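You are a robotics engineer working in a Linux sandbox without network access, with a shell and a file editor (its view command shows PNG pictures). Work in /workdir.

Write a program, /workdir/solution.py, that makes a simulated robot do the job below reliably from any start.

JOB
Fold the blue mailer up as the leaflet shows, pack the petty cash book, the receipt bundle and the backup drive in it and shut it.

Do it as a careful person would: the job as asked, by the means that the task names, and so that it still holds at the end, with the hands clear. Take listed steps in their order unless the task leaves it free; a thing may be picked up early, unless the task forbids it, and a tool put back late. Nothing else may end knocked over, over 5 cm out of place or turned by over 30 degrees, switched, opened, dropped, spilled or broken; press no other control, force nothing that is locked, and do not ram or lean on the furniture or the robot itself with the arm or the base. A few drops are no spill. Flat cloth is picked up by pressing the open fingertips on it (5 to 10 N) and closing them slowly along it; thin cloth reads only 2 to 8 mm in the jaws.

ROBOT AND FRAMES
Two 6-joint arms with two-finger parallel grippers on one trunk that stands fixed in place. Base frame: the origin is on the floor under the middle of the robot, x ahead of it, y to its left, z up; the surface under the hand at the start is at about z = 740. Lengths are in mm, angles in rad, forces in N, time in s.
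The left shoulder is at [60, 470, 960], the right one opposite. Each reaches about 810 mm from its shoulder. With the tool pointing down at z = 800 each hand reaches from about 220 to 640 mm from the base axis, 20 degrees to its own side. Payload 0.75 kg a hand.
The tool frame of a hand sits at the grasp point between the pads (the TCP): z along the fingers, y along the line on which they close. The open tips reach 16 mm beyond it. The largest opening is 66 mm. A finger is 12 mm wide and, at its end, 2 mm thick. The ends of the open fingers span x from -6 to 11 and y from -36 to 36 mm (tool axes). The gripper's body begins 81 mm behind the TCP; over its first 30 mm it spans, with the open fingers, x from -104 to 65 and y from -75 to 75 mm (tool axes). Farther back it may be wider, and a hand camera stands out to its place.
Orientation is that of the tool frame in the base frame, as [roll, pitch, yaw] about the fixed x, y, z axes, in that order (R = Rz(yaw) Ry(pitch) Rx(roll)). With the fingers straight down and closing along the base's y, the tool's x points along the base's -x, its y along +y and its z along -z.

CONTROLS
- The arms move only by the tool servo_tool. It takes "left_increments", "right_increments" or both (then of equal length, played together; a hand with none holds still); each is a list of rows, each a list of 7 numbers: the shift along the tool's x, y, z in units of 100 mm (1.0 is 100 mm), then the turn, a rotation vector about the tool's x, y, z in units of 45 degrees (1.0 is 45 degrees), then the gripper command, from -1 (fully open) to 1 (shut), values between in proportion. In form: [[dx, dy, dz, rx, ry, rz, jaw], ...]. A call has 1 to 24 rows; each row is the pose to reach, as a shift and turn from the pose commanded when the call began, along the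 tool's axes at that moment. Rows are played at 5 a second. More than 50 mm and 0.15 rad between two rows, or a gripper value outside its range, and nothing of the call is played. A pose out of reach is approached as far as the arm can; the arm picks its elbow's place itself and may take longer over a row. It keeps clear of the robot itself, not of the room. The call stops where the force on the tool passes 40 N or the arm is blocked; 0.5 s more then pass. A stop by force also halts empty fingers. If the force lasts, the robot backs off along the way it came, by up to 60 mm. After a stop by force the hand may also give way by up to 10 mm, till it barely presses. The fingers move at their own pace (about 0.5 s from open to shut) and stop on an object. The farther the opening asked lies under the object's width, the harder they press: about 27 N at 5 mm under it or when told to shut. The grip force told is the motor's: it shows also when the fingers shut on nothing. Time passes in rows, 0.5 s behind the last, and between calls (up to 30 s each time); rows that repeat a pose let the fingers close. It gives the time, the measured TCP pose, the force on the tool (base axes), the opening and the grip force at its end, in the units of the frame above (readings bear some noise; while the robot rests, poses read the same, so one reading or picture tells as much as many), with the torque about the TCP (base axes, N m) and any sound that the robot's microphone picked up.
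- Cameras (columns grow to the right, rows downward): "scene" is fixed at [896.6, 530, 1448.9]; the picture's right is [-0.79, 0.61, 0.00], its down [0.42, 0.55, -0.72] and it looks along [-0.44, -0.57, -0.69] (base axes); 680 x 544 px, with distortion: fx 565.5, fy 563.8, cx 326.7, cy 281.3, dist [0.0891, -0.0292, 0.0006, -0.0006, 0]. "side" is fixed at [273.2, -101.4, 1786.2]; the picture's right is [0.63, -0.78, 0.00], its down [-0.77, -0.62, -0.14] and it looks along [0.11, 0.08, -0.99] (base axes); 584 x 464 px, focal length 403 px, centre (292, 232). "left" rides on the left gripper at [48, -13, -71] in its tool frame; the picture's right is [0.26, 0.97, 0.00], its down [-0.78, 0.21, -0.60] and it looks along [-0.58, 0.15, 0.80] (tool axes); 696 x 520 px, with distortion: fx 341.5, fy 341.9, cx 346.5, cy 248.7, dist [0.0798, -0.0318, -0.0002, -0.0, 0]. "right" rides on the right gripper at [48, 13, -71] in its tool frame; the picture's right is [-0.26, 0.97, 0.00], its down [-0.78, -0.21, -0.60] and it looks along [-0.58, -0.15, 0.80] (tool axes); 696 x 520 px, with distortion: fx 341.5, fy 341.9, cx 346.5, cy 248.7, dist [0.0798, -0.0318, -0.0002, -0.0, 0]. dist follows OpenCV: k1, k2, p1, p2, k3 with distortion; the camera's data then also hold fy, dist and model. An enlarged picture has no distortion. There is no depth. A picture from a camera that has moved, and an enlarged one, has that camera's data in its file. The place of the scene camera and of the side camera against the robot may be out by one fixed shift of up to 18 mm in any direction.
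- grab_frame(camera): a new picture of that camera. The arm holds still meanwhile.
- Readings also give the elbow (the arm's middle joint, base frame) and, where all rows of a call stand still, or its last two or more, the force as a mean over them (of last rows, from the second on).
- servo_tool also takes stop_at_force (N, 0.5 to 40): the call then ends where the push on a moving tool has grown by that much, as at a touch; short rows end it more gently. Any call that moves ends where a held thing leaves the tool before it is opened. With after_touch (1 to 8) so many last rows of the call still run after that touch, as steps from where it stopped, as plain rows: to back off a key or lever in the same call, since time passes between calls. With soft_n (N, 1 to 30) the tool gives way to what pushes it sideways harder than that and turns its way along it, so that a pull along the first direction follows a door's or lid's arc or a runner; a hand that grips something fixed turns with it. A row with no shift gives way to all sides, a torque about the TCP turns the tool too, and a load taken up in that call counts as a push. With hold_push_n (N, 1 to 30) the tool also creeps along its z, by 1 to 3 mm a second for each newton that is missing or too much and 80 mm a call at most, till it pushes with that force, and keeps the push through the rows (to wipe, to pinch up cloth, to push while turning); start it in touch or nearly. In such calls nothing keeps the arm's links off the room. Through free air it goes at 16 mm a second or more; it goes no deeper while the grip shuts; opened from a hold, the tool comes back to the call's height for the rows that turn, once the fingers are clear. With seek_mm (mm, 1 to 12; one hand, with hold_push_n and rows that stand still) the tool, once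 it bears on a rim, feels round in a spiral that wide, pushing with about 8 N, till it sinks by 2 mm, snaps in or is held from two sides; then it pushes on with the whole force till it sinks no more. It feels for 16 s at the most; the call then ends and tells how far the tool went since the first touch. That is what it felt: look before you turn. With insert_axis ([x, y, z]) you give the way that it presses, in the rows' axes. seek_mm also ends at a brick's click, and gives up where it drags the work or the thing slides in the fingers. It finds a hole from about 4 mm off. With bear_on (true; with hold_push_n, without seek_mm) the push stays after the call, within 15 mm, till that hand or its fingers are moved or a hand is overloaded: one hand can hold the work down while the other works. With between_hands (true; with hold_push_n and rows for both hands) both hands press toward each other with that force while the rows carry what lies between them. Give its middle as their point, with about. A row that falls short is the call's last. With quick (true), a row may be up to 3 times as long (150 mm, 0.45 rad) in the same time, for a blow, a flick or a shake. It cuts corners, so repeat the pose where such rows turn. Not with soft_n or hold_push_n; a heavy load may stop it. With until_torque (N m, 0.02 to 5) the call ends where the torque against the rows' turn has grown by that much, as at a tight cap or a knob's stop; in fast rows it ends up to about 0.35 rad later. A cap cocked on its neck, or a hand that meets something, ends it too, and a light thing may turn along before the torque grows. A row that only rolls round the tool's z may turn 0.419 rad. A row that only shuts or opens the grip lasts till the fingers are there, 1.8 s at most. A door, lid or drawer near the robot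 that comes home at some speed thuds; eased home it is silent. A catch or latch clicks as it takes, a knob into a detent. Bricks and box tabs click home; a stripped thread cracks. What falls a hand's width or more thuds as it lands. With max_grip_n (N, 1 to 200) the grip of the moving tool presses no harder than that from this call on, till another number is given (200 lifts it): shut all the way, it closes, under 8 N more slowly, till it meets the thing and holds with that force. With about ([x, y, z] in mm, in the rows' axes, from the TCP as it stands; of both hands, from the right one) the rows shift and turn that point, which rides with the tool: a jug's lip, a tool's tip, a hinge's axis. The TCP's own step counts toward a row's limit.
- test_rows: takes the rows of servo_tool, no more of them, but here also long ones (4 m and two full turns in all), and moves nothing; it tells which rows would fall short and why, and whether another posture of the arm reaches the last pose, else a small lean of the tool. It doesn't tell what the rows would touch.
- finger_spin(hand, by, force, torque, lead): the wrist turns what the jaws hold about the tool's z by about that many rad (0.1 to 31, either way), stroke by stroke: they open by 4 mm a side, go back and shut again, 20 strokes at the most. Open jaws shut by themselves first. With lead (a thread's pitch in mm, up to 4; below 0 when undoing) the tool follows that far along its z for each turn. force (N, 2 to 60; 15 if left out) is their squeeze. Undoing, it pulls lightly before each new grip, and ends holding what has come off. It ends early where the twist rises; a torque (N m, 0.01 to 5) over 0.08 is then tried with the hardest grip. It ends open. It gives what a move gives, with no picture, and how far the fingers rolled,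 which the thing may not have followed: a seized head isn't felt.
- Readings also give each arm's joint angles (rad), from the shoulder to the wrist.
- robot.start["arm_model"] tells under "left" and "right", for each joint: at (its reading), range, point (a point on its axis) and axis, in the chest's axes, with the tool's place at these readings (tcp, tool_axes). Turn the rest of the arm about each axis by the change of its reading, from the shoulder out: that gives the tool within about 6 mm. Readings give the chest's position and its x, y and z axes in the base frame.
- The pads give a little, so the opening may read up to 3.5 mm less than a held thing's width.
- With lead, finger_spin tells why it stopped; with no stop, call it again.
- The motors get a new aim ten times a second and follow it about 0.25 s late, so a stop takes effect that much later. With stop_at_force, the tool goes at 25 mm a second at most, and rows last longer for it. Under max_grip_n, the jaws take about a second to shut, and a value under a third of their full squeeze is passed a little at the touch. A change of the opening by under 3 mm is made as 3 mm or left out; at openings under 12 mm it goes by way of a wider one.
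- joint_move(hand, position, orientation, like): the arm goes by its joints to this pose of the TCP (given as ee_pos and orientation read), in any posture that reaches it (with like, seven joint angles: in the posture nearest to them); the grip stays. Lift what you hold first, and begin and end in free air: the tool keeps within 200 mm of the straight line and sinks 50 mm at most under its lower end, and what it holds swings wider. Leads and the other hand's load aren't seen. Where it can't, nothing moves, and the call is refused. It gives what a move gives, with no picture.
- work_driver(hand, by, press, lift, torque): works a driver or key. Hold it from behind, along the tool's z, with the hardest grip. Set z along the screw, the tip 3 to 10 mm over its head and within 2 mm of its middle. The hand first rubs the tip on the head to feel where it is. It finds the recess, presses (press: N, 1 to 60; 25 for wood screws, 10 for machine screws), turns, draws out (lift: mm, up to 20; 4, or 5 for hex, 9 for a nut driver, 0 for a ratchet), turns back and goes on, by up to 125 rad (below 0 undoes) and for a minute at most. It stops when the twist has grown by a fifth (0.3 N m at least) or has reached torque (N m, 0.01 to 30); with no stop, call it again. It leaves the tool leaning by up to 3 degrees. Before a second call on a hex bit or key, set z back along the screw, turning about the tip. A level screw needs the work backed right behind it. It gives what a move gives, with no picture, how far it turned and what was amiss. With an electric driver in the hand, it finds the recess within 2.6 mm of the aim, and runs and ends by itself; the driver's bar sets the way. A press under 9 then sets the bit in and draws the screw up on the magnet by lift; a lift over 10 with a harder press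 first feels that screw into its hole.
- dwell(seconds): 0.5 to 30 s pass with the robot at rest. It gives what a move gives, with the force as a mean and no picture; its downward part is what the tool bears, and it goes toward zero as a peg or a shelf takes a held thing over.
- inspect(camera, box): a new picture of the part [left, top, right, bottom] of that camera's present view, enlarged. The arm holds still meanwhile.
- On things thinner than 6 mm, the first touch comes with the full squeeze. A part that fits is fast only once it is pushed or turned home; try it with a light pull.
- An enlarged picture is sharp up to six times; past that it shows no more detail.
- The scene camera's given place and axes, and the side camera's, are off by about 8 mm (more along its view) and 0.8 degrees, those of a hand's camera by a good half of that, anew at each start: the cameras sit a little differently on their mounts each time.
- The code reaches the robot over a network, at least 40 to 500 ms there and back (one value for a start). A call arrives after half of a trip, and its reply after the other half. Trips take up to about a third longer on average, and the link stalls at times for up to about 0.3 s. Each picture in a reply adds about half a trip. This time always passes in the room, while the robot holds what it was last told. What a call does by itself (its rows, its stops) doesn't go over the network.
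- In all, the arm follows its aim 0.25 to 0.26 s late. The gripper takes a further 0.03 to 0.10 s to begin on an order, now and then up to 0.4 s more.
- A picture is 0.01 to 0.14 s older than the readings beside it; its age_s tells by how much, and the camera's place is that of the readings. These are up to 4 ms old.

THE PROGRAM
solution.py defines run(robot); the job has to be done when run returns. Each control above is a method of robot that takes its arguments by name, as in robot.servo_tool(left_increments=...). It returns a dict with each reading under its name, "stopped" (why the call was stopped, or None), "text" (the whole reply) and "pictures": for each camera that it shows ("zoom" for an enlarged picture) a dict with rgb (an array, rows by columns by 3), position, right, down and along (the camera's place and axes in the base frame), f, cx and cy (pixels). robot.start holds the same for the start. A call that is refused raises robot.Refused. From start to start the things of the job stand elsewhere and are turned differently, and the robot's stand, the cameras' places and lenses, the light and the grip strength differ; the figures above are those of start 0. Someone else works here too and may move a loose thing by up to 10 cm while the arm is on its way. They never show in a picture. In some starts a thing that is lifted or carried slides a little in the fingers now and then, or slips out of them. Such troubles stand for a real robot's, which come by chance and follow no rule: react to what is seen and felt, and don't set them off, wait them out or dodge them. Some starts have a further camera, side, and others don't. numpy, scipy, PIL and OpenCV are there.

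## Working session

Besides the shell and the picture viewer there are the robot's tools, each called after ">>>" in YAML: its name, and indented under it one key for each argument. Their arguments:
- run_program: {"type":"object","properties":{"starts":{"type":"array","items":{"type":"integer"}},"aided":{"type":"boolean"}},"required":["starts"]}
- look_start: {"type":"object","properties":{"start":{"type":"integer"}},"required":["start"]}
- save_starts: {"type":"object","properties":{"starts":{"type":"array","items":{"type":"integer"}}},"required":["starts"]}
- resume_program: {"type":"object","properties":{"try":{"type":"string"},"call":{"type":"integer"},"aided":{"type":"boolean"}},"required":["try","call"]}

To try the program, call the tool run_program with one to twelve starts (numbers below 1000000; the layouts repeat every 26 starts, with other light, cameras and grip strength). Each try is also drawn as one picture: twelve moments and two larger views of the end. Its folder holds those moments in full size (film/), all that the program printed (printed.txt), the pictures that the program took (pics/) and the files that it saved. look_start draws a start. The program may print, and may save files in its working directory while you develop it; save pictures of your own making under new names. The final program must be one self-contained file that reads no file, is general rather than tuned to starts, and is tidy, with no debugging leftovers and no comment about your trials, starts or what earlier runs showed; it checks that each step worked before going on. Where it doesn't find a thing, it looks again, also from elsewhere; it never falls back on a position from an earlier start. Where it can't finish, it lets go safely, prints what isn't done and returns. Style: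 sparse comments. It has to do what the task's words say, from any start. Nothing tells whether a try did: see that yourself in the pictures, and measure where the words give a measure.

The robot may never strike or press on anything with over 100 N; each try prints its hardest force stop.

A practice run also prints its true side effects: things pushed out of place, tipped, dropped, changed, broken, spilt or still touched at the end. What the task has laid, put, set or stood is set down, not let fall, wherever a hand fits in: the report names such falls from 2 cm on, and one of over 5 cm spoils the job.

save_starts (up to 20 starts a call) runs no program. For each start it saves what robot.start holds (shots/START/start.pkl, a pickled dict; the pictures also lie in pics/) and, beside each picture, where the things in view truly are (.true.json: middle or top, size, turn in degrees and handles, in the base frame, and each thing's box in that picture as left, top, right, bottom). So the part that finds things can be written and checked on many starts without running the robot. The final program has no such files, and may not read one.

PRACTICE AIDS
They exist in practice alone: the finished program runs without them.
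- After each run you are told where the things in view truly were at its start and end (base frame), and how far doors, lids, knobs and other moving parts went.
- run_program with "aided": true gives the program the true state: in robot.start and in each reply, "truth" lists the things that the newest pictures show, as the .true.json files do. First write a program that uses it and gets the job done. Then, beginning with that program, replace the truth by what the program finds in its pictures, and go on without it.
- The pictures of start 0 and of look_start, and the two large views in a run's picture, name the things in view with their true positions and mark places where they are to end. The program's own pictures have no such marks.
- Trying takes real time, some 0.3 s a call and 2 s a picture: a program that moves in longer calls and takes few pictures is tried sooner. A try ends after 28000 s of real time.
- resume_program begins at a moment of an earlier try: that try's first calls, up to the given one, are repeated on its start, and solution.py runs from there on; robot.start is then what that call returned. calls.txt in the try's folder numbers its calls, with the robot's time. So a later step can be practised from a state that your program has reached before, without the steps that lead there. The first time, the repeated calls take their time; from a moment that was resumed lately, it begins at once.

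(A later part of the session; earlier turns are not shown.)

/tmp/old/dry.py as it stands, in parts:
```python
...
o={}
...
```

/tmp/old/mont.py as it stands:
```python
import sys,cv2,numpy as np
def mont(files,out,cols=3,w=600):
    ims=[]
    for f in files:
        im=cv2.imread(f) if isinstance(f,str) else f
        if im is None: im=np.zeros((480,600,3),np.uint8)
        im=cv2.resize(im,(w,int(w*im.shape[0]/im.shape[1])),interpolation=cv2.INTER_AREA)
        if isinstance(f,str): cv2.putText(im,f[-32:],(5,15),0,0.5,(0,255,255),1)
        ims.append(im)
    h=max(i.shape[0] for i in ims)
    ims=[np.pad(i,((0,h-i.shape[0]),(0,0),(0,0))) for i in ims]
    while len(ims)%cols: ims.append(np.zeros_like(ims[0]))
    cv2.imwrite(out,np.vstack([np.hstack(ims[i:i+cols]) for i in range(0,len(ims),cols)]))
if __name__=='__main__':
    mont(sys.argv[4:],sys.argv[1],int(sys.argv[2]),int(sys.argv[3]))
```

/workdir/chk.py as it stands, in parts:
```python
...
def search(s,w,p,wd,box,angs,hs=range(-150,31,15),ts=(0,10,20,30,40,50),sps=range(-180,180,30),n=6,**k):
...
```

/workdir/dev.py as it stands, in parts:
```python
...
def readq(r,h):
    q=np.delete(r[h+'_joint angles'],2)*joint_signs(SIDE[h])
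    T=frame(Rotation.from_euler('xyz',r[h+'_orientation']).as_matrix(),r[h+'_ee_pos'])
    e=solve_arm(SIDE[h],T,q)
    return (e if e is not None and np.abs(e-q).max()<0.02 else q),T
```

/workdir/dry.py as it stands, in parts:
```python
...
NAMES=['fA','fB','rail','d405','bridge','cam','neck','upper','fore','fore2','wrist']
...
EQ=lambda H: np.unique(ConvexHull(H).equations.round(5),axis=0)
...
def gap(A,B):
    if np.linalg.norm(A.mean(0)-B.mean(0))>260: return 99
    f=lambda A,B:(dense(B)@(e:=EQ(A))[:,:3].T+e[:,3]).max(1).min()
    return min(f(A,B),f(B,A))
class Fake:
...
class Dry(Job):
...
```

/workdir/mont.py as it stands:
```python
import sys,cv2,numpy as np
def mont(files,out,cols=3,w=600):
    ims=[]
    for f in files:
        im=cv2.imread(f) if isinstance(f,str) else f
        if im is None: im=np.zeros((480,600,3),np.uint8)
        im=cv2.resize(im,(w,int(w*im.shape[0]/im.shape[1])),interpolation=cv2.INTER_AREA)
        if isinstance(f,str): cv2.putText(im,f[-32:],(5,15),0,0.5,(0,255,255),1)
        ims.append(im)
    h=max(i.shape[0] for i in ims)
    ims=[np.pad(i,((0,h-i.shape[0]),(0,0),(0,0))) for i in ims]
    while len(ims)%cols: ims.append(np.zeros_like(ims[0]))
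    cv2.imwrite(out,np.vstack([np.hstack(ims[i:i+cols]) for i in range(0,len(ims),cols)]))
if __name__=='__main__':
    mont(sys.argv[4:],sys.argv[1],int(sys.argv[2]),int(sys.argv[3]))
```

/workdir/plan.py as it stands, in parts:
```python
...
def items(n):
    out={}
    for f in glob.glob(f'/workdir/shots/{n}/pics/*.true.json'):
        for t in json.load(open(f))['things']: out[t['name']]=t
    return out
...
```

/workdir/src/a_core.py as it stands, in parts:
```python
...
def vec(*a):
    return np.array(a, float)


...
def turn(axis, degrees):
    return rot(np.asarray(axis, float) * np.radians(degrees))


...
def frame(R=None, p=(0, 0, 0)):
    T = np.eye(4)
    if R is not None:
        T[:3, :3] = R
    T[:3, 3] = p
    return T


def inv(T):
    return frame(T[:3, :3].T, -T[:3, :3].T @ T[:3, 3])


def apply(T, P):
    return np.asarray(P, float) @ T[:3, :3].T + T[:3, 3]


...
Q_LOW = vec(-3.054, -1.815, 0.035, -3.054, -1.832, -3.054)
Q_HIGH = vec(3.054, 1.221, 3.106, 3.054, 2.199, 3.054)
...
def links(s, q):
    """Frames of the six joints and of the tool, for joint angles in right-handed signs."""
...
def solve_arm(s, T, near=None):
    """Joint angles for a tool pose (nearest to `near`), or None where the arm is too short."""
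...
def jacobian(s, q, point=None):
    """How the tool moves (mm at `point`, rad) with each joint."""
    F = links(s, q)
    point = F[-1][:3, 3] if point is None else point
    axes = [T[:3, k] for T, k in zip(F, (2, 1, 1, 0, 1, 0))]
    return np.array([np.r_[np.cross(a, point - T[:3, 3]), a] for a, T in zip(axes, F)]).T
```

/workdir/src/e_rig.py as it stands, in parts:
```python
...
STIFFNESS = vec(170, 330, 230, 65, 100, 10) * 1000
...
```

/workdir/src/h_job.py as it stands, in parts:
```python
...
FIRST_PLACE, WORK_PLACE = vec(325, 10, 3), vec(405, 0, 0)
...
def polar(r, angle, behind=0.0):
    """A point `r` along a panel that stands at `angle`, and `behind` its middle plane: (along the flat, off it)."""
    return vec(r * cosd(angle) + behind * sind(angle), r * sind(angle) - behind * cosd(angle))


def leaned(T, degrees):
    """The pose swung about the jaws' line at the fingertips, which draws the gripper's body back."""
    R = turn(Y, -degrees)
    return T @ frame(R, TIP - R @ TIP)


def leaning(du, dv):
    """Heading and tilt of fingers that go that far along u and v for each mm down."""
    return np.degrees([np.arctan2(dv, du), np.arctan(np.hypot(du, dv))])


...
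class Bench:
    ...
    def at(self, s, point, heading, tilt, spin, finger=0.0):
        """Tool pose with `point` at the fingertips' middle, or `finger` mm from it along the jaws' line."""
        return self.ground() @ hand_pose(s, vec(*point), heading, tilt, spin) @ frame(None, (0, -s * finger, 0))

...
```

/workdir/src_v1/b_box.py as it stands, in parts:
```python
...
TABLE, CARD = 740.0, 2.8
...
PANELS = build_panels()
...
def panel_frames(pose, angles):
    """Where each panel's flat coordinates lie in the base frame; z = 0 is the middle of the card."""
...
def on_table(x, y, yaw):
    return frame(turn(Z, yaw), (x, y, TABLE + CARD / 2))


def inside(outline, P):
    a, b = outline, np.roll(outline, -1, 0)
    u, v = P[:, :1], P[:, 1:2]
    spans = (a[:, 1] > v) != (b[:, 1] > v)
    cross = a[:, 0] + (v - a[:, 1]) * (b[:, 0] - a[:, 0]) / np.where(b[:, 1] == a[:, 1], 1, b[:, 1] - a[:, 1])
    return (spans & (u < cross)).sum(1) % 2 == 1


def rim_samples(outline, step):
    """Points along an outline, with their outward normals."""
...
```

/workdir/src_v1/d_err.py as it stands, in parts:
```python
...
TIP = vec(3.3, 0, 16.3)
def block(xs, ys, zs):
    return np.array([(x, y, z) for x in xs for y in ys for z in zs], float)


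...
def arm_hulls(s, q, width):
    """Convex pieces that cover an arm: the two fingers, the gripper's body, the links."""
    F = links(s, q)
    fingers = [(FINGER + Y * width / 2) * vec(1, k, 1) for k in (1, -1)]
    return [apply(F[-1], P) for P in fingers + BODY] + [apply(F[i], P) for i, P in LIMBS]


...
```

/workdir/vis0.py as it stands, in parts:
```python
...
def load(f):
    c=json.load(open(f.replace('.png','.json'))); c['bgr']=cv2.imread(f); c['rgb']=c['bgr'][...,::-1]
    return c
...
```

```bash
cd /workdir; cat dev.py | head -40; grep -n "def arm_hulls" -B22 -A22 src/*.py | cut -d- -f3- | cut -c1-170; grep -n "def hand_pose" -A8 src/*.py | cut -c1-170
```

```text
import glob,json,pickle,os,sys
import numpy as np
for f in sorted(glob.glob('/workdir/src/[a-y]_*.py')): exec(compile(open(f).read(),f,'exec'))
np.set_printoptions(suppress=True,linewidth=200,precision=2)
from mont import mont
POSES={int(k):v for k,v in json.load(open('/workdir/poses.json')).items()}
def pic(f):
    c=json.load(open(f.replace('.png','.json'))); c['rgb']=cv2.imread(f)[...,::-1]; return c
def rundir(n): return glob.glob(f'/workdir/runs/{int(n):03d}_*')[0] if str(n).isdigit() else glob.glob(f'/workdir/runs/*{n}')[0]
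def bgr(v): return np.ascontiguousarray(v.rgb[...,::-1].astype(np.uint8))
def drawbox(im,v,pose,ang,sc=1,col=(0,255,255)):
    F=panel_frames(pose,ang)
    for n,p in PANELS.items():
        o=p[3]; o=np.vstack([np.linspace(a,b,6) for a,b in zip(o,np.roll(o,-1,0))])
        P=apply(F[n],np.c_[o,np.full(len(o),0)])
        if (apply(inv(v.pose),P)[:,2]<10).any(): continue
        px=(v.project(P)+0.5)*sc-0.5
        cv2.polylines(im,[(px*8).astype(np.int32)],True,col,1,cv2.LINE_AA,3)
    return im
def fitcam(v,pose,reaches=(30,20,12,6,3,3)):
    for r in reaches:
        i,f,n=rim_edges(v,pose,r)
        if len(i)<15: return None
        P=apply(pose,RIM[i]+Z*CARD/2); T0=v.pose
        s=least_squares(lambda x:np.r_[np.sum((v.project(P,T0@nudge(x))-f)*n,1),x[:3]*0.02,x[3:]*0.05],np.zeros(6),loss='cauchy',f_scale=max(0.5,r/5))
        v.pose=T0@nudge(s.x)
    return i,s.fun[:-6],s
def loadlog(n):
    L=pickle.load(open(rundir(n)+'/log.pkl','rb'))
    for l in L:
        for p in l[3].values(): p['rgb']=cv2.imdecode(p['rgb'],1)
    return L
def readq(r,h):
    q=np.delete(r[h+'_joint angles'],2)*joint_signs(SIDE[h])
    T=frame(Rotation.from_euler('xyz',r[h+'_orientation']).as_matrix(),r[h+'_ee_pos'])
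    e=solve_arm(SIDE[h],T,q)
    return (e if e is not None and np.abs(e-q).max()<0.02 else q),T


# ---------------------------------------------------------------- the arms' shape and errors

MOUNT = {1: frame(rot(np.radians([-31.17, -23.97, 72.43])), (48.21, -12.69, -70.83)),
         -1: frame(rot(np.radians([-25.70, -33.37, 100.79])), (48.21, 12.69, -70.83))}
TIP = vec(3.3, 0, 16.3)


def block(xs, ys, zs):
    return np.array([(x, y, z) for x in xs for y in ys for z in zs], float)


FINGER = np.vstack([block((-2, 8.5), (0, 2), (16.3,)), block((-18.5, 16), (2.5, 20), (-20,)),
                    block((-28, 27), (3.5, 25), (-44,)), block((-22, 24), (3.5, 25), (-75,))])
BODY = [block((-22, 28), (-75, 75), (-97, -76)), block((-104, -55), (-23, 23), (-135, -88)),
        block((-55, -20), (-15, 15), (-130, -98)), block((42, 65), (-23, 23), (-92, -70)),
        block((-30, 30), (-30, 30), (-140, -97))]
LIMBS = [(1, block((-25, 75), (-30, 30), (0, 325))), (2, block((-25, 205), (-28, 28), (-25, 25))),
         (3, block((0, 120), (-35, 35), (-25, 25))), (4, block((-20, 70), (-32, 32), (-22, 58)))]


src/d_err.py:23:def arm_hulls(s, q, width):
    """Convex pieces that cover an arm: the two fingers, the gripper's body, the links."""
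    F = links(s, q)
    fingers = [(FINGER + Y * width / 2) * vec(1, k, 1) for k in (1, -1)]
    return [apply(F[-1], P) for P in fingers + BODY] + [apply(F[i], P) for i, P in LIMBS]


def hide(view, hulls, margin):
    mask = np.zeros(view.hidden.shape, np.uint8)
    for P in hulls:
        P = np.linspace(P[:, None], P[None], 7).reshape(-1, 3)
        P = P[apply(inv(view.pose), P)[:, 2] > 8]
        if len(P) > 2:
            cv2.fillConvexPoly(mask, cv2.convexHull(view.project(P).astype(np.int32)), 1)
    view.hidden = cv2.dilate(mask, np.ones((2 * margin + 1,) * 2, np.uint8)).astype(np.float32)


def camera_pose(s, q, error):
    """True pose of a hand's camera; `error` holds six joint offsets (degrees) and the mount's nudge."""
    return links(s, q + np.radians(error[:6]))[-1] @ MOUNT[s] @ nudge(error[6:])


def colour_masks(rgb):
src/g_cal.py:5:def hand_pose(s, point, heading, tilt, spin):
src/g_cal.py-6-    """Tool pose with the fingertips' middle at `point`; given for the left hand, mirrored for the right (s = -1)."""
src/g_cal.py-7-    R = attitude(s * heading, tilt, s * spin)
src/g_cal.py-8-    return frame(R, vec(1, s, 1) * point - R @ TIP)
src/g_cal.py-9-
src/g_cal.py-10-
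src/g_cal.py-11-def rest_pose(s):
src/g_cal.py-12-    return hand_pose(s, (340, 390, 980), -90, 10, -60)
src/g_cal.py-13-
```

```bash
cd /workdir; cat > cl.py <<'E'
from dry import *
def plate3(o,st=5):
    g=np.stack(np.meshgrid(np.arange(o[:,0].min(),o[:,0].max(),st),np.arange(o[:,1].min(),o[:,1].max(),st)),-1).reshape(-1,2)
    g=g[inside(o,g)]; return np.vstack([np.c_[g,np.zeros(len(g))],rim_samples(o,3)[0]])
PL3={n:plate3(p[3]) for n,p in PANELS.items()}
def J(place=WORK_PLACE):
    j=Dry(Fake()); j.place=vec(*place); return j
def clear(j,s,T,w,angles,lim=10,skip=()):
    """clearances of hand s at pose T to panels, table, beam, joints"""
    q=solve_arm(s,T); out={}
    if q is None: return {'reach':-99}
    m=np.degrees(np.minimum(q-Q_LOW,Q_HIGH-q))
    if m.min()<10: out[f'j{m.argmin()}']=round(m.min())
    if np.degrees(q[4])<14: out['sing']=round(np.degrees(q[4]))
    F=panel_frames(on_table(*j.place),angles)
    for nm,H in zip(NAMES,arm_hulls(s,q,w)):
        if nm in('upper','fore'): continue
        lo=H[H[:,2]<885]
        if len(lo) and lo[:,0].min()-195<lim: out[nm+'-BEAM']=round(lo[:,0].min()-195)
        if H[:,2].min()-TABLE<lim: out[nm+'-TABLE']=round(H[:,2].min()-TABLE)
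        e=EQ(H)
        for p in PANELS:
            if p in skip: continue
            d=(apply(F[p],PL3[p])@e[:,:3].T+e[:,3]).max(1).min()-1.4
            if d<lim: out[f'{nm}-{p}']=round(d)
    return out
def hh(s,T,w,T2,w2,lim=18):
    A,B=arm_hulls(s,solve_arm(s,T),w),arm_hulls(-s,solve_arm(-s,T2),w2); out={}
    for na,a in zip(NAMES,A):
        for nb,b in zip(NAMES,B):
            if 'upper' not in(na,nb) and (d:=gap(a,b))<lim: out[f'HH{na}-{nb}']=round(d)
    return out
def fmt(d): return ' '.join(f'{k}={v}' for k,v in d.items())
E
cat > tmp/q.py <<'E'
import sys; sys.path.insert(0,'/workdir')
from cl import *
j=J(); H=j.at(-1,(24,40,2),-90,22,100)
def tip(a):
    lean, below = np.interp(a, [14, 45, 100, 150], [6, 12, 5, 0]), np.interp(a, [14, 60], [14, 11])
    r, z = polar(68.7, a, 1.4) - (below * np.tan(np.radians(lean + 4)) + np.interp(a, [25, 60], [4, 0]), below)
    if a > 70: r, z = polar(57, a, 2)
    return j.at(1, (-66.5 - r, 38, z + 2), *leaning(*np.tan(np.radians([lean, -15]))), 90, 33)
for a in (26,50,70,80,90,100,105,110,120,130,140,155):
    e=np.interp(a,[135,155],[0,-58]); ang=dict(front=a,back=49,wingL=15,earFL=e+8*(a<135),earFR=e)
    print(a,'R',fmt(clear(j,-1,H,0,ang,14,('floor',))),'| L',fmt(clear(j,1,tip(a),66,ang)),fmt(hh(1,tip(a),66,H,0,30)))
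E
python3 tmp/q.py
```

```text
26 R fA-TABLE=0 fB-TABLE=0 | L fA-front=-5 
50 R fA-TABLE=0 fB-TABLE=0 | L fA-front=-2 
70 R fA-TABLE=0 fB-TABLE=0 | L fA-front=-1 
80 R fA-TABLE=0 fB-TABLE=0 | L fA-front=0 
90 R fA-TABLE=0 fB-TABLE=0 rail-front=9 | L fA-front=1 
100 R fA-TABLE=0 fB-TABLE=0 rail-front=10 | L fA-front=1 HHcam-cam=29
105 R fA-TABLE=0 fB-TABLE=0 rail-front=10 | L fA-front=1 HHcam-cam=30
110 R fA-TABLE=0 fB-TABLE=0 rail-front=11 | L fA-front=1 HHcam-cam=28
120 R fA-TABLE=0 fB-TABLE=0 | L fA-front=1 HHcam-cam=28
130 R fA-TABLE=0 fB-TABLE=0 fB-front=13 | L fA-front=1 HHcam-cam=25
140 R fA-TABLE=0 fB-TABLE=0 fB-front=5 | L fA-front=1 HHcam-cam=19
155 R fA-TABLE=0 fB-TABLE=0 fB-front=2 | L fA-front=1 HHcam-cam=15
```

```bash
cd /workdir; cat ob.py; ls runs/050_start19 runs/050_start19/film runs/050_start26/film runs/050_start29/film; python3 - <<'E'
import pickle
log=pickle.load(open('/workdir/runs/050_start19/log.pkl','rb'))
print(log[300][2]['text'][880:])
import numpy as np
print(np.round(log[300][1]['left_increments'],2))
E
```

```text
from dev import *
def loadobs(run):
    d=glob.glob(f'/workdir/runs/*{run}')[0]; L=pickle.load(open(d+'/log.pkl','rb')); O=pickle.load(open(d+'/obs.pkl','rb'))
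    return L,O
def pics(L,o):
    out=[]
    for l in L[o['calls'][0]:o['calls'][1]]:
        for c,p in l[3].items(): out.append((l[1]['camera'],{**p,'rgb':cv2.imdecode(p['rgb'],1)},l[2]))
    return out
if __name__=='__main__':
    L,O=loadobs(sys.argv[1])
    if len(sys.argv)==2:
        print(' | '.join(f"{i} {o['tag'].strip()}" for i,o in enumerate(O))); sys.exit()
    cams=sys.argv[3].split(',') if len(sys.argv)>3 else ['scene','side','left','right']; rows=[]; w=int(sys.argv[4]) if len(sys.argv)>4 else 480
    for i in sys.argv[2].split(','):
        o=O[int(i)]; r=[]
        for c,p,_ in pics(L,o):
            if c in cams:
                im=cv2.resize(p['rgb'][...,::-1],(w,w*3//4),interpolation=cv2.INTER_AREA); cv2.putText(im,f"{i} {o['tag'].strip()} {c}",(4,16),0,0.5,(0,255,255),1); r.append(im)
        while len(r)<len(cams): r.append(np.zeros_like(r[0]))
        rows.append(np.hstack(r))
    cv2.imwrite('tmp/ob.png',np.vstack(rows))
runs/050_start19:
calls.txt
ck_0.pkl
ck_cal.pkl
ck_front.pkl
ck_frontstart.pkl
ck_pose2.pkl
film
film.png
log.pkl
obs.pkl
pics
printed.txt
solution.py
trace.txt

runs/050_start19/film:
00_0s.png
01_26s.png
02_60s.png
03_80s.png
04_102s.png
05_133s.png
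06_197s.png
07_251s.png
08_318s.png
09_396s.png
10_554s.png
11_625s.png

runs/050_start26/film:
00_0s.png
01_27s.png
02_61s.png
03_78s.png
04_105s.png
05_125s.png
06_180s.png
07_231s.png
08_289s.png
09_360s.png
10_494s.png
11_561s.png

runs/050_start29/film:
00_0s.png
01_49s.png
02_70s.png
03_111s.png
04_172s.png
05_275s.png
06_385s.png
07_540s.png
08_666s.png
09_822s.png
10_969s.png
11_1177s.png
N (the readings are from after the stop); the commanded pose is now the measured one
[[ 0.04 -0.09 -0.02  0.    0.01 -0.01 -1.  ]
 [ 0.05 -0.15 -0.02  0.    0.01 -0.   -1.  ]
 [ 0.15 -0.2  -0.23  0.04  0.05  0.   -1.  ]
 [ 0.15 -0.21 -0.27  0.06  0.04  0.01 -1.  ]
 [ 0.16 -0.22 -0.31  0.07  0.04  0.01 -1.  ]
 [ 0.19 -0.29 -0.36  0.08  0.05  0.01 -1.  ]
 [ 0.21 -0.32 -0.4   0.08  0.05  0.01 -1.  ]
 [ 0.22 -0.35 -0.44  0.08  0.06  0.01 -1.  ]
 [ 0.2  -0.37 -0.39  0.06  0.04  0.01 -1.  ]
 [ 0.16 -0.39 -0.33  0.03  0.02  0.01 -1.  ]
 [ 0.17 -0.42 -0.34  0.02  0.02  0.01 -1.  ]
 [ 0.18 -0.47 -0.35  0.01  0.02  0.01 -1.  ]
 [ 0.19 -0.52 -0.36 -0.01  0.03  0.01 -1.  ]
 [ 0.2  -0.56 -0.37 -0.02  0.03  0.01 -1.  ]
 [ 0.21 -0.63 -0.38 -0.04  0.03  0.01 -1.  ]
 [ 0.23 -0.69 -0.38 -0.06  0.04  0.01 -1.  ]
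 [ 0.24 -0.76 -0.37 -0.07  0.04  0.01 -1.  ]
 [ 0.24 -0.82 -0.36 -0.09  0.04  0.01 -1.  ]
 [ 0.25 -0.88 -0.33 -0.11  0.05  0.01 -1.  ]
 [ 0.25 -0.94 -0.31 -0.12  0.05  0.01 -1.  ]
 [ 0.25 -1.   -0.27 -0.13  0.05  0.01 -1.  ]
 [ 0.25 -1.05 -0.24 -0.15  0.05  0.01 -1.  ]
 [ 0.24 -1.1  -0.19 -0.16  0.05  0.01 -1.  ]
 [ 0.24 -1.15 -0.14 -0.17  0.06  0.01 -1.  ]]
```

```bash
cd /workdir; python3 ob.py 050_start19 27,30 scene,side,left,right 480
```

```text
(no output)
```

View /workdir/tmp/ob.png

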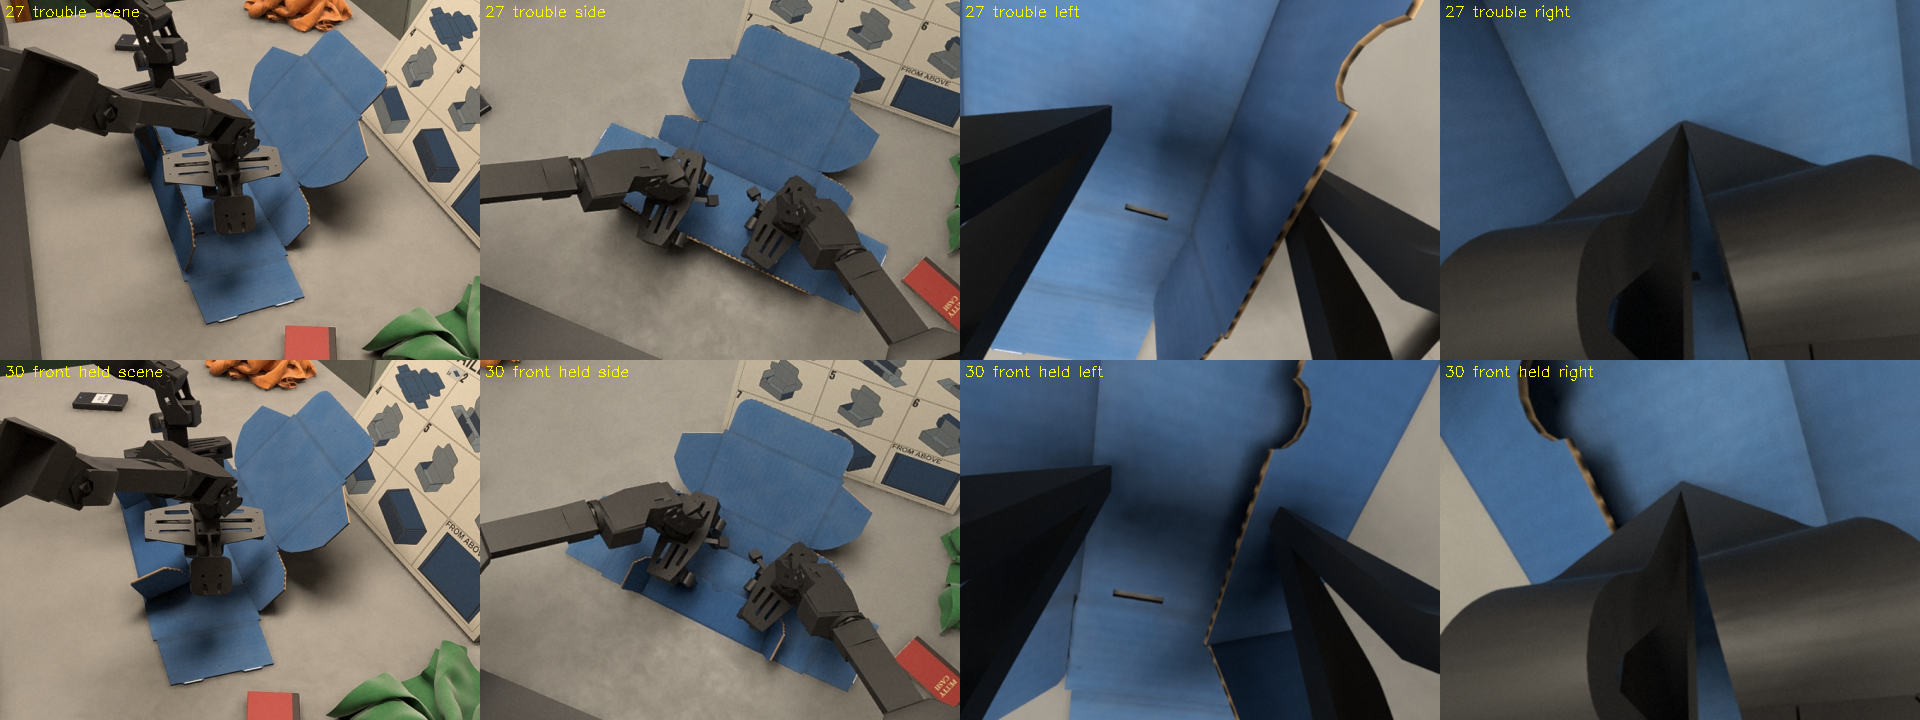

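```bash
cd /workdir; cat > tmp/q.py <<'E'
import pickle,glob,re,numpy as np
np.set_printoptions(suppress=True,precision=1,linewidth=200)
for f in sorted(glob.glob('runs/0[345]*/log.pkl')):
    try: log=pickle.load(open(f,'rb'))
    except Exception as e: continue
    last=None
    for i,(name,k,r,_,_) in enumerate(log):
        st=r.get('stopped')
        if st and 'force' in st and name=='servo_tool':
            m=re.search(r'row (\d+) \((\w+) hand',st)
            if m and m.group(2)+'_increments' not in k:
                h=m.group(2); o='left' if h=='right' else 'right'
                print(f[5:-8],i,m.group(0),len(k[o+'_increments']),re.search(r'at (\d+) N',st).group(1),'holder before',np.array(last[h+'_force']),'moved',np.array(r[h+'_ee_pos'])-last[h+'_ee_pos'],'dq',(np.degrees(np.array(r[h+'_joint angles'])-last[h+'_joint angles'])))
        if 'left_force' in r: last=r
E
python3 tmp/q.py; for n in 11 12 14 16 18 19 26 29 34 39 41 43; do echo -n "$n: "; grep -B3 -m1 '> folding the front wall' runs/050_start$n/trace.txt | grep obs | tr '\n' ' '; grep -A1 -m1 '> folding the front wall' runs/050_start$n/trace.txt | tail -1 | cut -c1-130; done
```

```text
050_start19 300 row 23 (right hand 24 40 holder before [ 1.6  1.4 24.1] moved [-0.2  0.1  1.3] dq [ 0.  -0.1  0.  -0.1  0.   0.2  0.1]
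050_start26 257 row 24 (right hand 24 40 holder before [-0.8  0.1 27.3] moved [0.1 0.7 0.6] dq [ 0.   0.   0.   0.   0.4  0.  -0.3]
050_start29 684 row 24 (right hand 24 40 holder before [ 2.8  3.  22.8] moved [-0.1  0.   0.9] dq [ 0.1 -0.1  0.   0.   0.   0.1  0.1]
11: 369 obs [409 -0 -1.7] front=27 #21 393   front held [410 -1 -1.9] front=156 earFL=-62 earFR=-62 |l p[17 35 27] m[ 0 -3 -1] F[-10   6   7] w66 #22
12: 363 obs [406 -3 -2.8] front=26 #23 385   front held [407 -4 -3.2] front=153 earFL=-50 earFR=-50 |l p[16 35 28] m[-2 -3  0] F[-12   7   8] w66 #24
14: 368 obs [402 -3 -1.4] front=26 #23 390   front held [403 -4 -1.7] front=152 earFL=-49 earFR=-49 |l p[18 36 30] m[ 0 -2  2] F[-10   8   8] w66 #24
16: 320 obs [406 1 -2.6] front=26 #21 e.innerR+10 342   front held [407 1 -2.8] front=155 earFL=-58 earFR=-58 |l p[17 35 28] m[ 0 -3  0] F[-9  5  6] w66 #22
18: 417 obs [409 -2 -0.2] front=27 #21 443   front held [409 -2 -0.2] front=154 earFL=-54 earFR=-54 |l p[17 35 28] m[ 0 -3  1] F[-9  7  8] w66 #22
19: 429 obs [406 2 0.6] front=26 #26 TROUBLE folding the front wall stopped in row 23 (right hand): the force on the tool passed its limit at 40 N (the readings are fr
26: 370 obs [403 -7 -2.5] front=26 #21 e.innerR+6 TROUBLE folding the front wall stopped in row 24 (right hand): the force on the tool passed its limit at 40 N (the readings are fr
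29: 992 obs [401 2 -0.3] front=26 #61 TROUBLE folding the front wall stopped in row 24 (right hand): the force on the tool passed its limit at 40 N (the readings are fr
34: 379 obs [407 -0 -1.9] front=26 #23 402   front held [408 -0 -2.0] front=153 earFL=-50 earFR=-50 |l p[17 34 31] m[ 0 -4  3] F[-10   6   8] w66 #24
39: 416 obs [403 3 -1.5] front=27 #25 439   front held [404 2 -1.9] front=154 earFL=-55 earFR=-55 |l p[16 37 27] m[-1 -1 -1] F[-11   6   8] w66 #26
41: 435 obs [409 2 2.7] front=26 #28 457   front held [409 2 2.6] front=154 earFL=-56 earFR=-56 |l p[16 34 28] m[-1 -4  0] F[-10   3   9] w66 #29
43: 313 obs [408 -11 -1.5] front=26 #21 334   front held [408 -11 -1.6] front=156 earFL=-60 earFR=-60 |l p[16 35 27] m[-2 -3 -1] F[-10   6   7] w66 #22
```

```bash
cd /workdir; cat > tmp/q.py <<'E'
import sys; sys.path.insert(0,'/workdir')
from dev import *
for n,ob in ((19,26),(26,21),(29,61),(19,29),(26,24),(29,64),(11,21),(12,23),(14,23),(16,21),(18,21),(34,23),(39,25),(41,28),(43,21)):
    log=pickle.load(open(f'runs/050_start{n}/log.pkl','rb')); obs=pickle.load(open(f'runs/050_start{n}/obs.pkl','rb'))
    o=obs[ob]; r=log[o['calls'][1]][2]; q,_=readq(r,'right'); T=links(-1,q+np.radians(o['error']['right'][:6]))[-1]
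    pl=o['place']+o['gauge']; G=inv(frame(turn(Z,pl[2]),(*pl[:2],TABLE)))@T
    r2=log[o['calls'][1]+2][2]; q,_=readq(r2,'left'); L=inv(frame(turn(Z,pl[2]),(*pl[:2],TABLE)))@links(1,q+np.radians(o['error']['left'][:6]))[-1]
    C=apply(G,block((-22,28),(-75,75),(-81,))); C=C[C[:,0]<0]
    print(n,ob,'tip',apply(G,TIP).round(1),'rail',C.round(0).tolist(),'front',round(o['angles']['front'],1),round(o['found'][1]['front'],1),'dplace',(o['found'][0]-pl).round(1),'Lfinger',apply(L,TIP+(0,33,0)).round(1), 'side',round(o['angles']['innerR'],1),round(o['angles']['earFL'],1),round(o['angles']['earFR'],1))
E
python3 tmp/q.py
```

```text
19 26 tip [ 20.8 -40.7   4.5] rail [[-58.0, -89.0, 89.0], [-50.0, -44.0, 108.0]] front 26.1 25.9 dplace [-1.3 -0.6  0.1] Lfinger [-136.3   37.2   19.3] side -0.0 8.2 0.1
26 21 tip [ 21.4 -40.    6.2] rail [[-58.0, -88.0, 91.0], [-49.0, -43.0, 110.0]] front 26.2 26.2 dplace [0.2 0.7 0. ] Lfinger [-133.6   38.1   17.7] side -0.0 8.7 0.1
29 61 tip [ 22.1 -40.7   3.8] rail [[-56.0, -89.0, 89.0], [-48.0, -44.0, 108.0]] front 26.2 26.6 dplace [-0.2 -0.6  0.1] Lfinger [-134.1   36.4   17.9] side -0.0 9.5 0.0
19 29 tip [ 20.9 -42.    4.7] rail [[-57.0, -90.0, 90.0], [-49.0, -45.0, 109.0]] front 61.2 61.8 dplace [-1.1 -1.7  0.1] Lfinger [-111.6   36.2   51.8] side -0.0 8.4 0.1
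26 24 tip [ 22.  -39.8   6.6] rail [[-57.0, -88.0, 92.0], [-48.0, -42.0, 111.0]] front 61.6 62.5 dplace [0.2 0.7 0. ] Lfinger [-108.3   38.9   51.5] side -0.0 8.0 0.1
29 64 tip [ 21.9 -42.4   3.7] rail [[-57.0, -91.0, 89.0], [-48.0, -45.0, 107.0]] front 61.2 62.1 dplace [-0.4 -0.8  0.2] Lfinger [-108.9   36.8   51.6] side -0.0 10.7 0.0
11 21 tip [ 24.8 -41.9   3.8] rail [[-54.0, -90.0, 89.0], [-46.0, -44.0, 107.0]] front 26.7 27.2 dplace [-0.4 -1.1  0. ] Lfinger [-134.3   36.7   19.4] side -0.0 8.0 0.0
12 23 tip [ 21.8 -41.5   4.3] rail [[-57.0, -89.0, 89.0], [-48.0, -44.0, 108.0]] front 26.1 26.3 dplace [ 0.1  0.3 -0. ] Lfinger [-133.6   38.1   18.8] side -0.0 8.2 0.1
14 23 tip [ 21.5 -41.    3.7] rail [[-58.0, -88.0, 89.0], [-49.0, -43.0, 107.0]] front 26.0 26.3 dplace [-1.  -0.6  0. ] Lfinger [-135.5   36.1   19.3] side -0.0 7.9 0.1
16 21 tip [ 22.5 -42.6   4.7] rail [[-56.0, -91.0, 90.0], [-47.0, -45.0, 109.0]] front 25.9 25.8 dplace [ 0.4 -0.6  0.1] Lfinger [-134.5   37.2   18.6] side -0.0 8.2 0.1
18 21 tip [ 19.2 -41.    4.4] rail [[-60.0, -89.0, 89.0], [-51.0, -43.0, 108.0]] front 26.8 26.9 dplace [-0.2 -0.8  0. ] Lfinger [-135.2   38.6   17.5] side -0.0 7.8 0.0
34 23 tip [ 21.2 -42.1   3.4] rail [[-57.0, -91.0, 88.0], [-49.0, -45.0, 107.0]] front 26.0 26.0 dplace [-0.5 -2.3  0.3] Lfinger [-134.8   35.2   19.8] side -0.0 10.4 0.0
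39 25 tip [ 25.6 -42.9   4.7] rail [[-53.0, -90.0, 90.0], [-45.0, -45.0, 108.0]] front 26.6 26.2 dplace [ 0.9 -1.5 -0.1] Lfinger [-133.1   36.    18.5] side -0.0 7.7 0.0
41 28 tip [ 20.1 -43.3   4.1] rail [[-59.0, -91.0, 89.0], [-50.0, -45.0, 108.0]] front 26.1 26.3 dplace [-0.5 -0.9 -0.1] Lfinger [-133.5   37.2   19.5] side -0.0 8.5 0.1
43 21 tip [ 21.3 -41.6   4.8] rail [[-58.0, -89.0, 90.0], [-49.0, -43.0, 108.0]] front 26.1 26.1 dplace [0.3 0.8 0.1] Lfinger [-133.3   38.4   16.8] side -0.0 7.9 0.2
```

```bash
cd /workdir; grep -n "def crease_front_wall" -A20 runs/036_start2/solution.py | cut -c1-170; grep -h "front held" runs/036*/trace.txt | cut -c1-150; python3 - <<'E'
import pickle,numpy as np
np.set_printoptions(suppress=True,precision=1,linewidth=200)
for n,i in((19,300),(26,257),(29,684),(12,270),(18,226)):
    log=pickle.load(open(f'/workdir/runs/050_start{n}/log.pkl','rb'))
    print(n,[round(log[k][2]['time'],1) for k in range(i-2,i+2) if 'time' in log[k][2]], log[i][2]['left_moment'],log[i][2]['left_gripper_width'],log[i][2]['left_finger_force'], [ (t['name'],t.get('now')) for t in log[i][2].get('truth',[]) if 'front' in t['name']], [(t['centre'],t['yaw'],t['tilt']) for t in log[i][2].get('truth',[]) if t['name']=='blue mailer'], list(log[i][3]))
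E
```

```text
923:    def crease_front_wall(self, end):
924-        def tip(a):
925-            lean, below = np.interp(a, [14, 45, 100, 150], [6, 12, 5, 0]), np.interp(a, [14, 60], [14, 11])
926-            r, z = polar(68.7, a, 1.4) - (below * np.tan(np.radians(lean + 4)) + np.interp(a, [25, 60], [4, 0]), below)
927-            if a > 70:
928-                r, z = polar(57, a, 2)
929-            du, dv = np.tan(np.radians([lean, -15]))
930-            return self.at(1, (-66.5 - r, 38, z + 2), np.degrees(np.arctan2(dv, du)),
931-                           np.degrees(np.arctan(np.hypot(du, dv))), 90, 33)
932-        rig = self.rig
933-        rig.swing({'left': [(self.ready(1, 30), OPEN)]})
934-        self.observe('front', 'left')
935-        begin = min(self.angles['front'], 75)
936-        outside = shift(tip(begin), -11 * self.ground()[:3, 0])
937-        rig.swing({'left': [shift(outside, Z * 60)]})
938-        rig.go('left', outside, step=15)
939-        rig.go('left', *[tip(a) for a in stages(begin, end, 14)], step=7)
940-        rig.settle('left', tries=1)
941-        rig.wait(5)
942-        self.note('front held', 'left')
943-        rig.go('left', *[tip(a) for a in stages(end, 76, 20)], shift(tip(76), Z * 60), step=15)
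432   front held [441 -7 -12.0] TILT1 front=75 |l m[-17 -13   9] F[ 0 -1  0] w66
463   front held [444 -8 -12.2]  |l m[-18 -18  14] F[-5  4  1] w66
496   front held [444 -8 -12.2]  |l m[-19 -18  15] F[-3  3  2] w66
402   front held [401 -2 -1.0] front=153 earFL=-51 earFR=-51 |l m[-3 -3  0] F[-6  0  9] w66
319   front held [397 2 0.3] front=155 earFL=-59 earFR=-59 |l m[-2 -3 -1] F[-12   6   7] w66
388   front held [425 -3 -13.4] front=94 |l m[-10  -8   0] F[-18   7  11] w66
431   front held [403 6 0.6] front=150 earFL=-39 earFR=-39 |l m[-1 -3  3] F[-9  4  9] w66
19 [437.4, 438.9, 444.2] [0.12, 0.09, -0.02] 65.8 0.9 [('blue mailer front wall', 118.2), ('blue mailer left front ear', 1.9), ('blue mailer right front ear', 0.1)] [([410.0, 1.0, 742.0], -90.0, 0)] []
26 [379.2, 380.8, 386.2] [0.17, 0.26, -0.01] 66.0 0.1 [('blue mailer front wall', 118.8), ('blue mailer left front ear', 1.8), ('blue mailer right front ear', 0.1)] [([408.0, -7.0, 742.0], -93.0, 0)] []
29 [1000.4, 1002.2, 1007.5] [0.0, 0.18, -0.04] 65.9 0.3 [('blue mailer front wall', 114.0), ('blue mailer left front ear', 2.7), ('blue mailer right front ear', 0.0)] [([408.0, 2.0, 742.0], -91.0, 0)] []
12 [371.2, 372.6, 378.0, 379.0] [-0.09, 0.0, -0.07] 66.0 0.2 [('blue mailer front wall', 135.5), ('blue mailer right front ear', -1.4), ('blue mailer left front ear', -1.0)] [([406.0, -3.0, 741.0], -93.0, 0)] []
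18 [427.0, 429.0, 434.8, 436.1] [-0.09, 0.12, -0.09] 65.9 0.1 [('blue mailer front wall', 135.4), ('blue mailer right front ear', -1.3), ('blue mailer left front ear', -0.8)] [([409.0, -2.0, 741.0], -90.0, 0)] []
```

```bash
cd /workdir; cat pr.py; python3 pr.py 29,18,41,11,12 wing | cut -c1-260
```

```text
from dev import *
import re
def rigat(d,err):
    rig=Rig.__new__(Rig); rig.now=d; rig.error=err; return rig
for st in sys.argv[1].split(','):
    D=f'runs/050_start{st}'; L=pickle.load(open(D+'/log.pkl','rb')); O=pickle.load(open(D+'/obs.pkl','rb'))
    for i,o in enumerate(O):
        if o['tag']!='pried': continue
        n=o['calls'][0]; G=inv(frame(turn(Z,o['believed'][0][2]),(*o['believed'][0][:2],TABLE)))
        k=max(j for j in range(n) if L[j][1].get('max_grip_n')==2); h='left' if 'left_increments' in L[k][1] else 'right'
        s=SIDE[h]; out=[]
        for j in range(k-2,n):
            r=rigat(L[j][2],o['error']); p=apply(G,apply(r.pose(h),TIP+Y*s*r.width(h)/2)); out.append(f"v{s*p[1]:.1f} z{p[2]:.1f} w{r.width(h):.0f} f{L[j][2][h+'_finger_force']:.0f}")
        u=p[0]; what='wing' if u>150 else 'ear' if u<-60 else 'side'
        if len(sys.argv)>2 and what not in sys.argv[2]: continue
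        a=o['angles']; K='L' if s>0 else 'R'; got=a['wingL'] if what=='wing' else a['earFL'] if what=='ear' else a['top'+K]+a['inner'+K]
        print(st,what,'OK  ' if got>20 else 'FAIL',' | '.join(out))
29 wing FAIL v163.6 z2.0 w66 f0 | v163.5 z1.7 w66 f0 | v155.2 z2.3 w39 f2 | v155.0 z2.1 w39 f1 | v155.1 z1.9 w39 f2 | v128.3 z37.2 w10 f0
29 wing FAIL v164.1 z2.0 w66 f0 | v164.1 z1.7 w66 f0 | v155.8 z1.6 w39 f1 | v155.6 z1.8 w39 f2 | v155.7 z1.8 w39 f2 | v133.4 z32.7 w18 f0
29 wing FAIL v165.7 z1.8 w66 f1 | v165.8 z1.5 w66 f0 | v155.5 z2.3 w31 f3 | v154.8 z2.1 w31 f3 | v154.6 z2.3 w31 f2 | v131.4 z32.2 w14 f0
29 wing FAIL v163.0 z1.8 w66 f1 | v163.0 z1.5 w66 f1 | v155.4 z2.0 w41 f2 | v155.6 z1.8 w37 f2 | v155.6 z1.9 w35 f9 | v133.0 z32.7 w18 f0
29 wing FAIL v162.9 z2.0 w66 f0 | v162.8 z1.8 w66 f0 | v155.9 z2.1 w43 f2 | v155.9 z1.8 w43 f1 | v155.9 z1.8 w39 f2 | v135.1 z33.2 w22 f0
29 wing FAIL v165.3 z1.9 w66 f0 | v165.3 z1.7 w66 f0 | v155.9 z3.5 w36 f2 | v155.1 z1.7 w36 f2 | v155.1 z1.7 w36 f2 | v131.6 z32.6 w16 f0
29 wing FAIL v163.1 z1.6 w66 f0 | v163.0 z1.4 w66 f0 | v155.7 z3.0 w40 f2 | v155.6 z2.6 w40 f2 | v155.8 z1.8 w40 f2 | v130.0 z32.8 w14 f0
29 wing FAIL v162.7 z1.9 w66 f0 | v162.6 z1.6 w66 f0 | v155.2 z2.2 w39 f1 | v155.3 z2.0 w36 f2 | v155.3 z1.9 w34 f9 | v132.8 z37.7 w20 f0
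29 wing FAIL v161.7 z2.0 w66 f0 | v161.4 z1.8 w66 f0 | v155.7 z1.8 w43 f1 | v155.4 z2.0 w40 f2 | v155.5 z2.0 w40 f1 | v129.5 z32.3 w11 f0
29 wing FAIL v164.8 z2.1 w66 f0 | v164.7 z1.8 w66 f0 | v155.6 z1.8 w37 f2 | v155.7 z1.8 w37 f1 | v155.8 z1.8 w37 f1 | v130.5 z34.3 w14 f0
29 wing FAIL v163.3 z1.7 w66 f0 | v163.1 z1.6 w66 f0 | v156.0 z2.4 w39 f2 | v155.8 z2.1 w39 f3 | v155.9 z1.9 w39 f2 | v132.5 z32.6 w18 f0
29 wing FAIL v164.5 z2.0 w66 f1 | v164.2 z1.7 w66 f0 | v155.8 z3.1 w40 f2 | v155.9 z2.8 w40 f2 | v156.1 z1.9 w37 f3 | v130.9 z32.3 w14 f0
29 wing FAIL v163.7 z2.0 w66 f0 | v163.7 z2.5 w66 f0 | v156.5 z4.3 w39 f2 | v156.2 z2.3 w39 f2 | v156.6 z1.8 w39 f2 | v130.1 z33.1 w13 f0
29 wing OK   v163.2 z1.8 w66 f1 | v163.0 z1.5 w66 f0 | v156.2 z2.5 w40 f1 | v156.0 z2.4 w40 f2 | v156.2 z1.9 w36 f2 | v150.2 z26.6 w32 f3
29 wing OK   v160.8 z1.8 w66 f0 | v160.8 z1.6 w66 f0 | v154.1 z2.7 w46 f1 | v153.5 z3.6 w43 f9 | v153.8 z3.8 w42 f4 | v132.6 z42.3 w23 f1
18 wing OK   v160.9 z0.2 w66 f0 | v160.7 z0.3 w66 f0 | v158.2 z2.1 w48 f2 | v158.2 z0.4 w45 f1 | v157.5 z0.0 w38 f2 | v151.8 z25.9 w34 f2
41 wing FAIL v160.5 z2.1 w66 f0 | v160.4 z2.1 w65 f0 | v154.9 z4.9 w41 f2 | v155.0 z1.9 w35 f1 | v155.1 z1.9 w34 f1 | v131.7 z27.3 w13 f0
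41 wing FAIL v163.2 z1.8 w66 f1 | v162.9 z1.8 w66 f0 | v155.8 z2.7 w40 f2 | v156.2 z2.0 w40 f1 | v156.3 z1.8 w40 f2 | v132.6 z31.8 w17 f0
41 wing FAIL v164.5 z1.6 w66 f1 | v164.5 z2.7 w66 f0 | v156.1 z3.9 w37 f1 | v156.2 z1.6 w37 f1 | v156.2 z1.6 w37 f1 | v123.6 z34.1 w0 f22
41 wing FAIL v163.0 z1.7 w66 f0 | v163.0 z1.8 w66 f0 | v156.1 z2.6 w42 f1 | v156.0 z2.0 w39 f1 | v156.1 z2.2 w35 f3 | v130.0 z33.1 w12 f0
41 wing OK   v163.7 z1.9 w66 f0 | v163.4 z2.4 w66 f0 | v155.7 z4.6 w36 f2 | v155.7 z4.5 w36 f2 | v155.8 z4.2 w36 f2 | v149.3 z29.7 w34 f2
11 wing OK   v164.0 z1.8 w66 f0 | v163.9 z1.8 w66 f0 | v156.8 z2.7 w41 f1 | v156.3 z1.9 w41 f2 | v156.2 z1.8 w41 f2 | v151.6 z25.1 w36 f2
12 wing FAIL v163.7 z-1.7 w66 f0 | v163.7 z-1.7 w66 f0 | v156.5 z1.1 w43 f2 | v156.2 z-1.3 w39 f3 | v155.9 z-2.2 w36 f12 | v133.2 z31.5 w20 f0
12 wing OK   v164.7 z-2.0 w65 f0 | v164.9 z-2.0 w65 f0 | v156.2 z-2.1 w36 f2 | v155.5 z-2.1 w37 f3 | v155.5 z-2.0 w37 f3 | v150.7 z23.4 w37 f2
```

```bash
cd /workdir
cat > tmp/q.py <<'E'
import sys; sys.path.insert(0,'/workdir')
from cl import *
j=J()
for s in (1,-1):
  for v,z,t in((140,100,44),(100,90,38),(60,60,10)):
    T=leaned(j.at(s,(-22,v,z),-90,t,0,-26),16); q=solve_arm(s,T); Jv=jacobian(s,q,apply(T,TIP))[:3]
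    print(s,v,(Jv@np.diag(1/STIFFNESS)@Jv.T).round(2).tolist())
E
python3 tmp/q.py; grep -h "pried\|roll \[\|pinched\|rocked\|pressed" runs/050*/trace.txt | grep "top[LR]" | sed 's/\[[^]]*\]//; s/|[lr] p.*w/w/' | cut -c1-100 | awk '{printf "%s; ", $0} /pressed/{print ""}' | sed 's/  */ /g; s/ear[FB][LR]=[0-9]* //g'
```

```text
1 140 [[1.32, 0.38, 0.53], [0.38, 1.07, -0.55], [0.53, -0.55, 1.1]]
1 100 [[1.44, 0.48, 0.51], [0.48, 1.14, -0.57], [0.51, -0.57, 1.14]]
1 60 [[1.41, 0.29, 0.55], [0.29, 1.49, -0.69], [0.55, -0.69, 1.19]]
-1 140 [[1.32, -0.38, 0.53], [-0.38, 1.07, 0.55], [0.53, 0.55, 1.1]]
-1 100 [[1.44, -0.48, 0.51], [-0.48, 1.14, 0.57], [0.51, 0.57, 1.14]]
-1 60 [[1.41, -0.29, 0.55], [-0.29, 1.49, 0.69], [0.55, 0.69, 1.19]]
690 pried wingR=1 topR=40 innerR=17 w39 #42; 724 roll outerR=89 topR=98 innerR=62 w44 #44; 730 pinched topR=67 innerR=113 w9 #45; 733 rocked topR=76 innerR=104 w9 #46; 743 pressed topR=87 innerR=92 w0 ~heard: click, click #47; 
863 pried topL=12 innerL=47 w41 #56; 897 roll outerL=90 topL=14 innerL=139 w45 #58; 904 pinched topL=58 innerL=122 w 4 (left hand): the held thing left the tool; the comman #59; 908 rocked topL=61 innerL=119 w9 #60; 917 pressed outerL=49 topL=34 innerL=86 w0 #61; 
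628 pried wingR=5 topR=21 innerR=37 w42 #42; 658 roll front=84 outerR=89 topR=90 innerR=68 w44 #44; 662 pinched topR=68 innerR=112 w9 #45; 665 rocked topR=78 innerR=102 w9 #46; 673 pressed topR=84 innerR=96 w0 ~heard: click, click #47; 
779 pried topL=19 innerL=39 w41 #56; 810 roll outerL=90 topL=22 innerL=136 w44 #58; 815 pinched topL=58 innerL=122 w8 #59; 818 rocked topL=61 innerL=119 w9 #60; 825 pressed outerL=49 topL=33 innerL=86 w0 #61; 
581 pried topR=40 innerR=16 w40 #40; 610 roll outerR=90 topR=98 innerR=62 w44 #42; 614 pinched topR=68 innerR=112 w8 #43; 617 rocked topR=77 innerR=104 w9 #44; 624 pressed wingR=1 topR=92 innerR=88 w0 ~heard: click, click #45; 
740 pried topR=20 innerR=39 w39 #40; 778 roll outerR=89 topR=96 innerR=64 w44 #42; 784 pinched topR=68 innerR=112 w8 #43; 789 rocked topR=77 innerR=103 w9 #44; 800 pressed front=88 wingR=1 topR=95 innerR=85 w0 ~heard: click, click #45; 
926 pried topL=36 innerL=17 w50 #54; 962 roll outerL=89 topL=98 innerL=61 w44 #56; 968 pinched topL=70 innerL=110 w9 #57; 973 rocked topL=80 innerL=101 w9 ~heard: click, click #58; 983 pressed topL=95 innerL=85 w0 #59; 
730 pried topR=33 innerR=21 w45 #46; 762 roll outerR=90 topR=99 innerR=61 w44 #48; 767 pinched topR=68 innerR=112 w9 #49; 771 rocked topR=78 innerR=103 w9 #50; 779 pressed wingR=1 topR=94 innerR=85 w0 ~heard: click, click #51; 
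589 pried topR=38 innerR=16 w45 #42; 619 roll outerR=89 topR=98 innerR=59 w46 #44; 623 pinched topR=69 innerR=111 w9 #45; 625 rocked topR=80 innerR=101 w9 ~heard: click, click #46; 632 pressed wingR=1 topR=88 innerR=92 w0 #47; 
```

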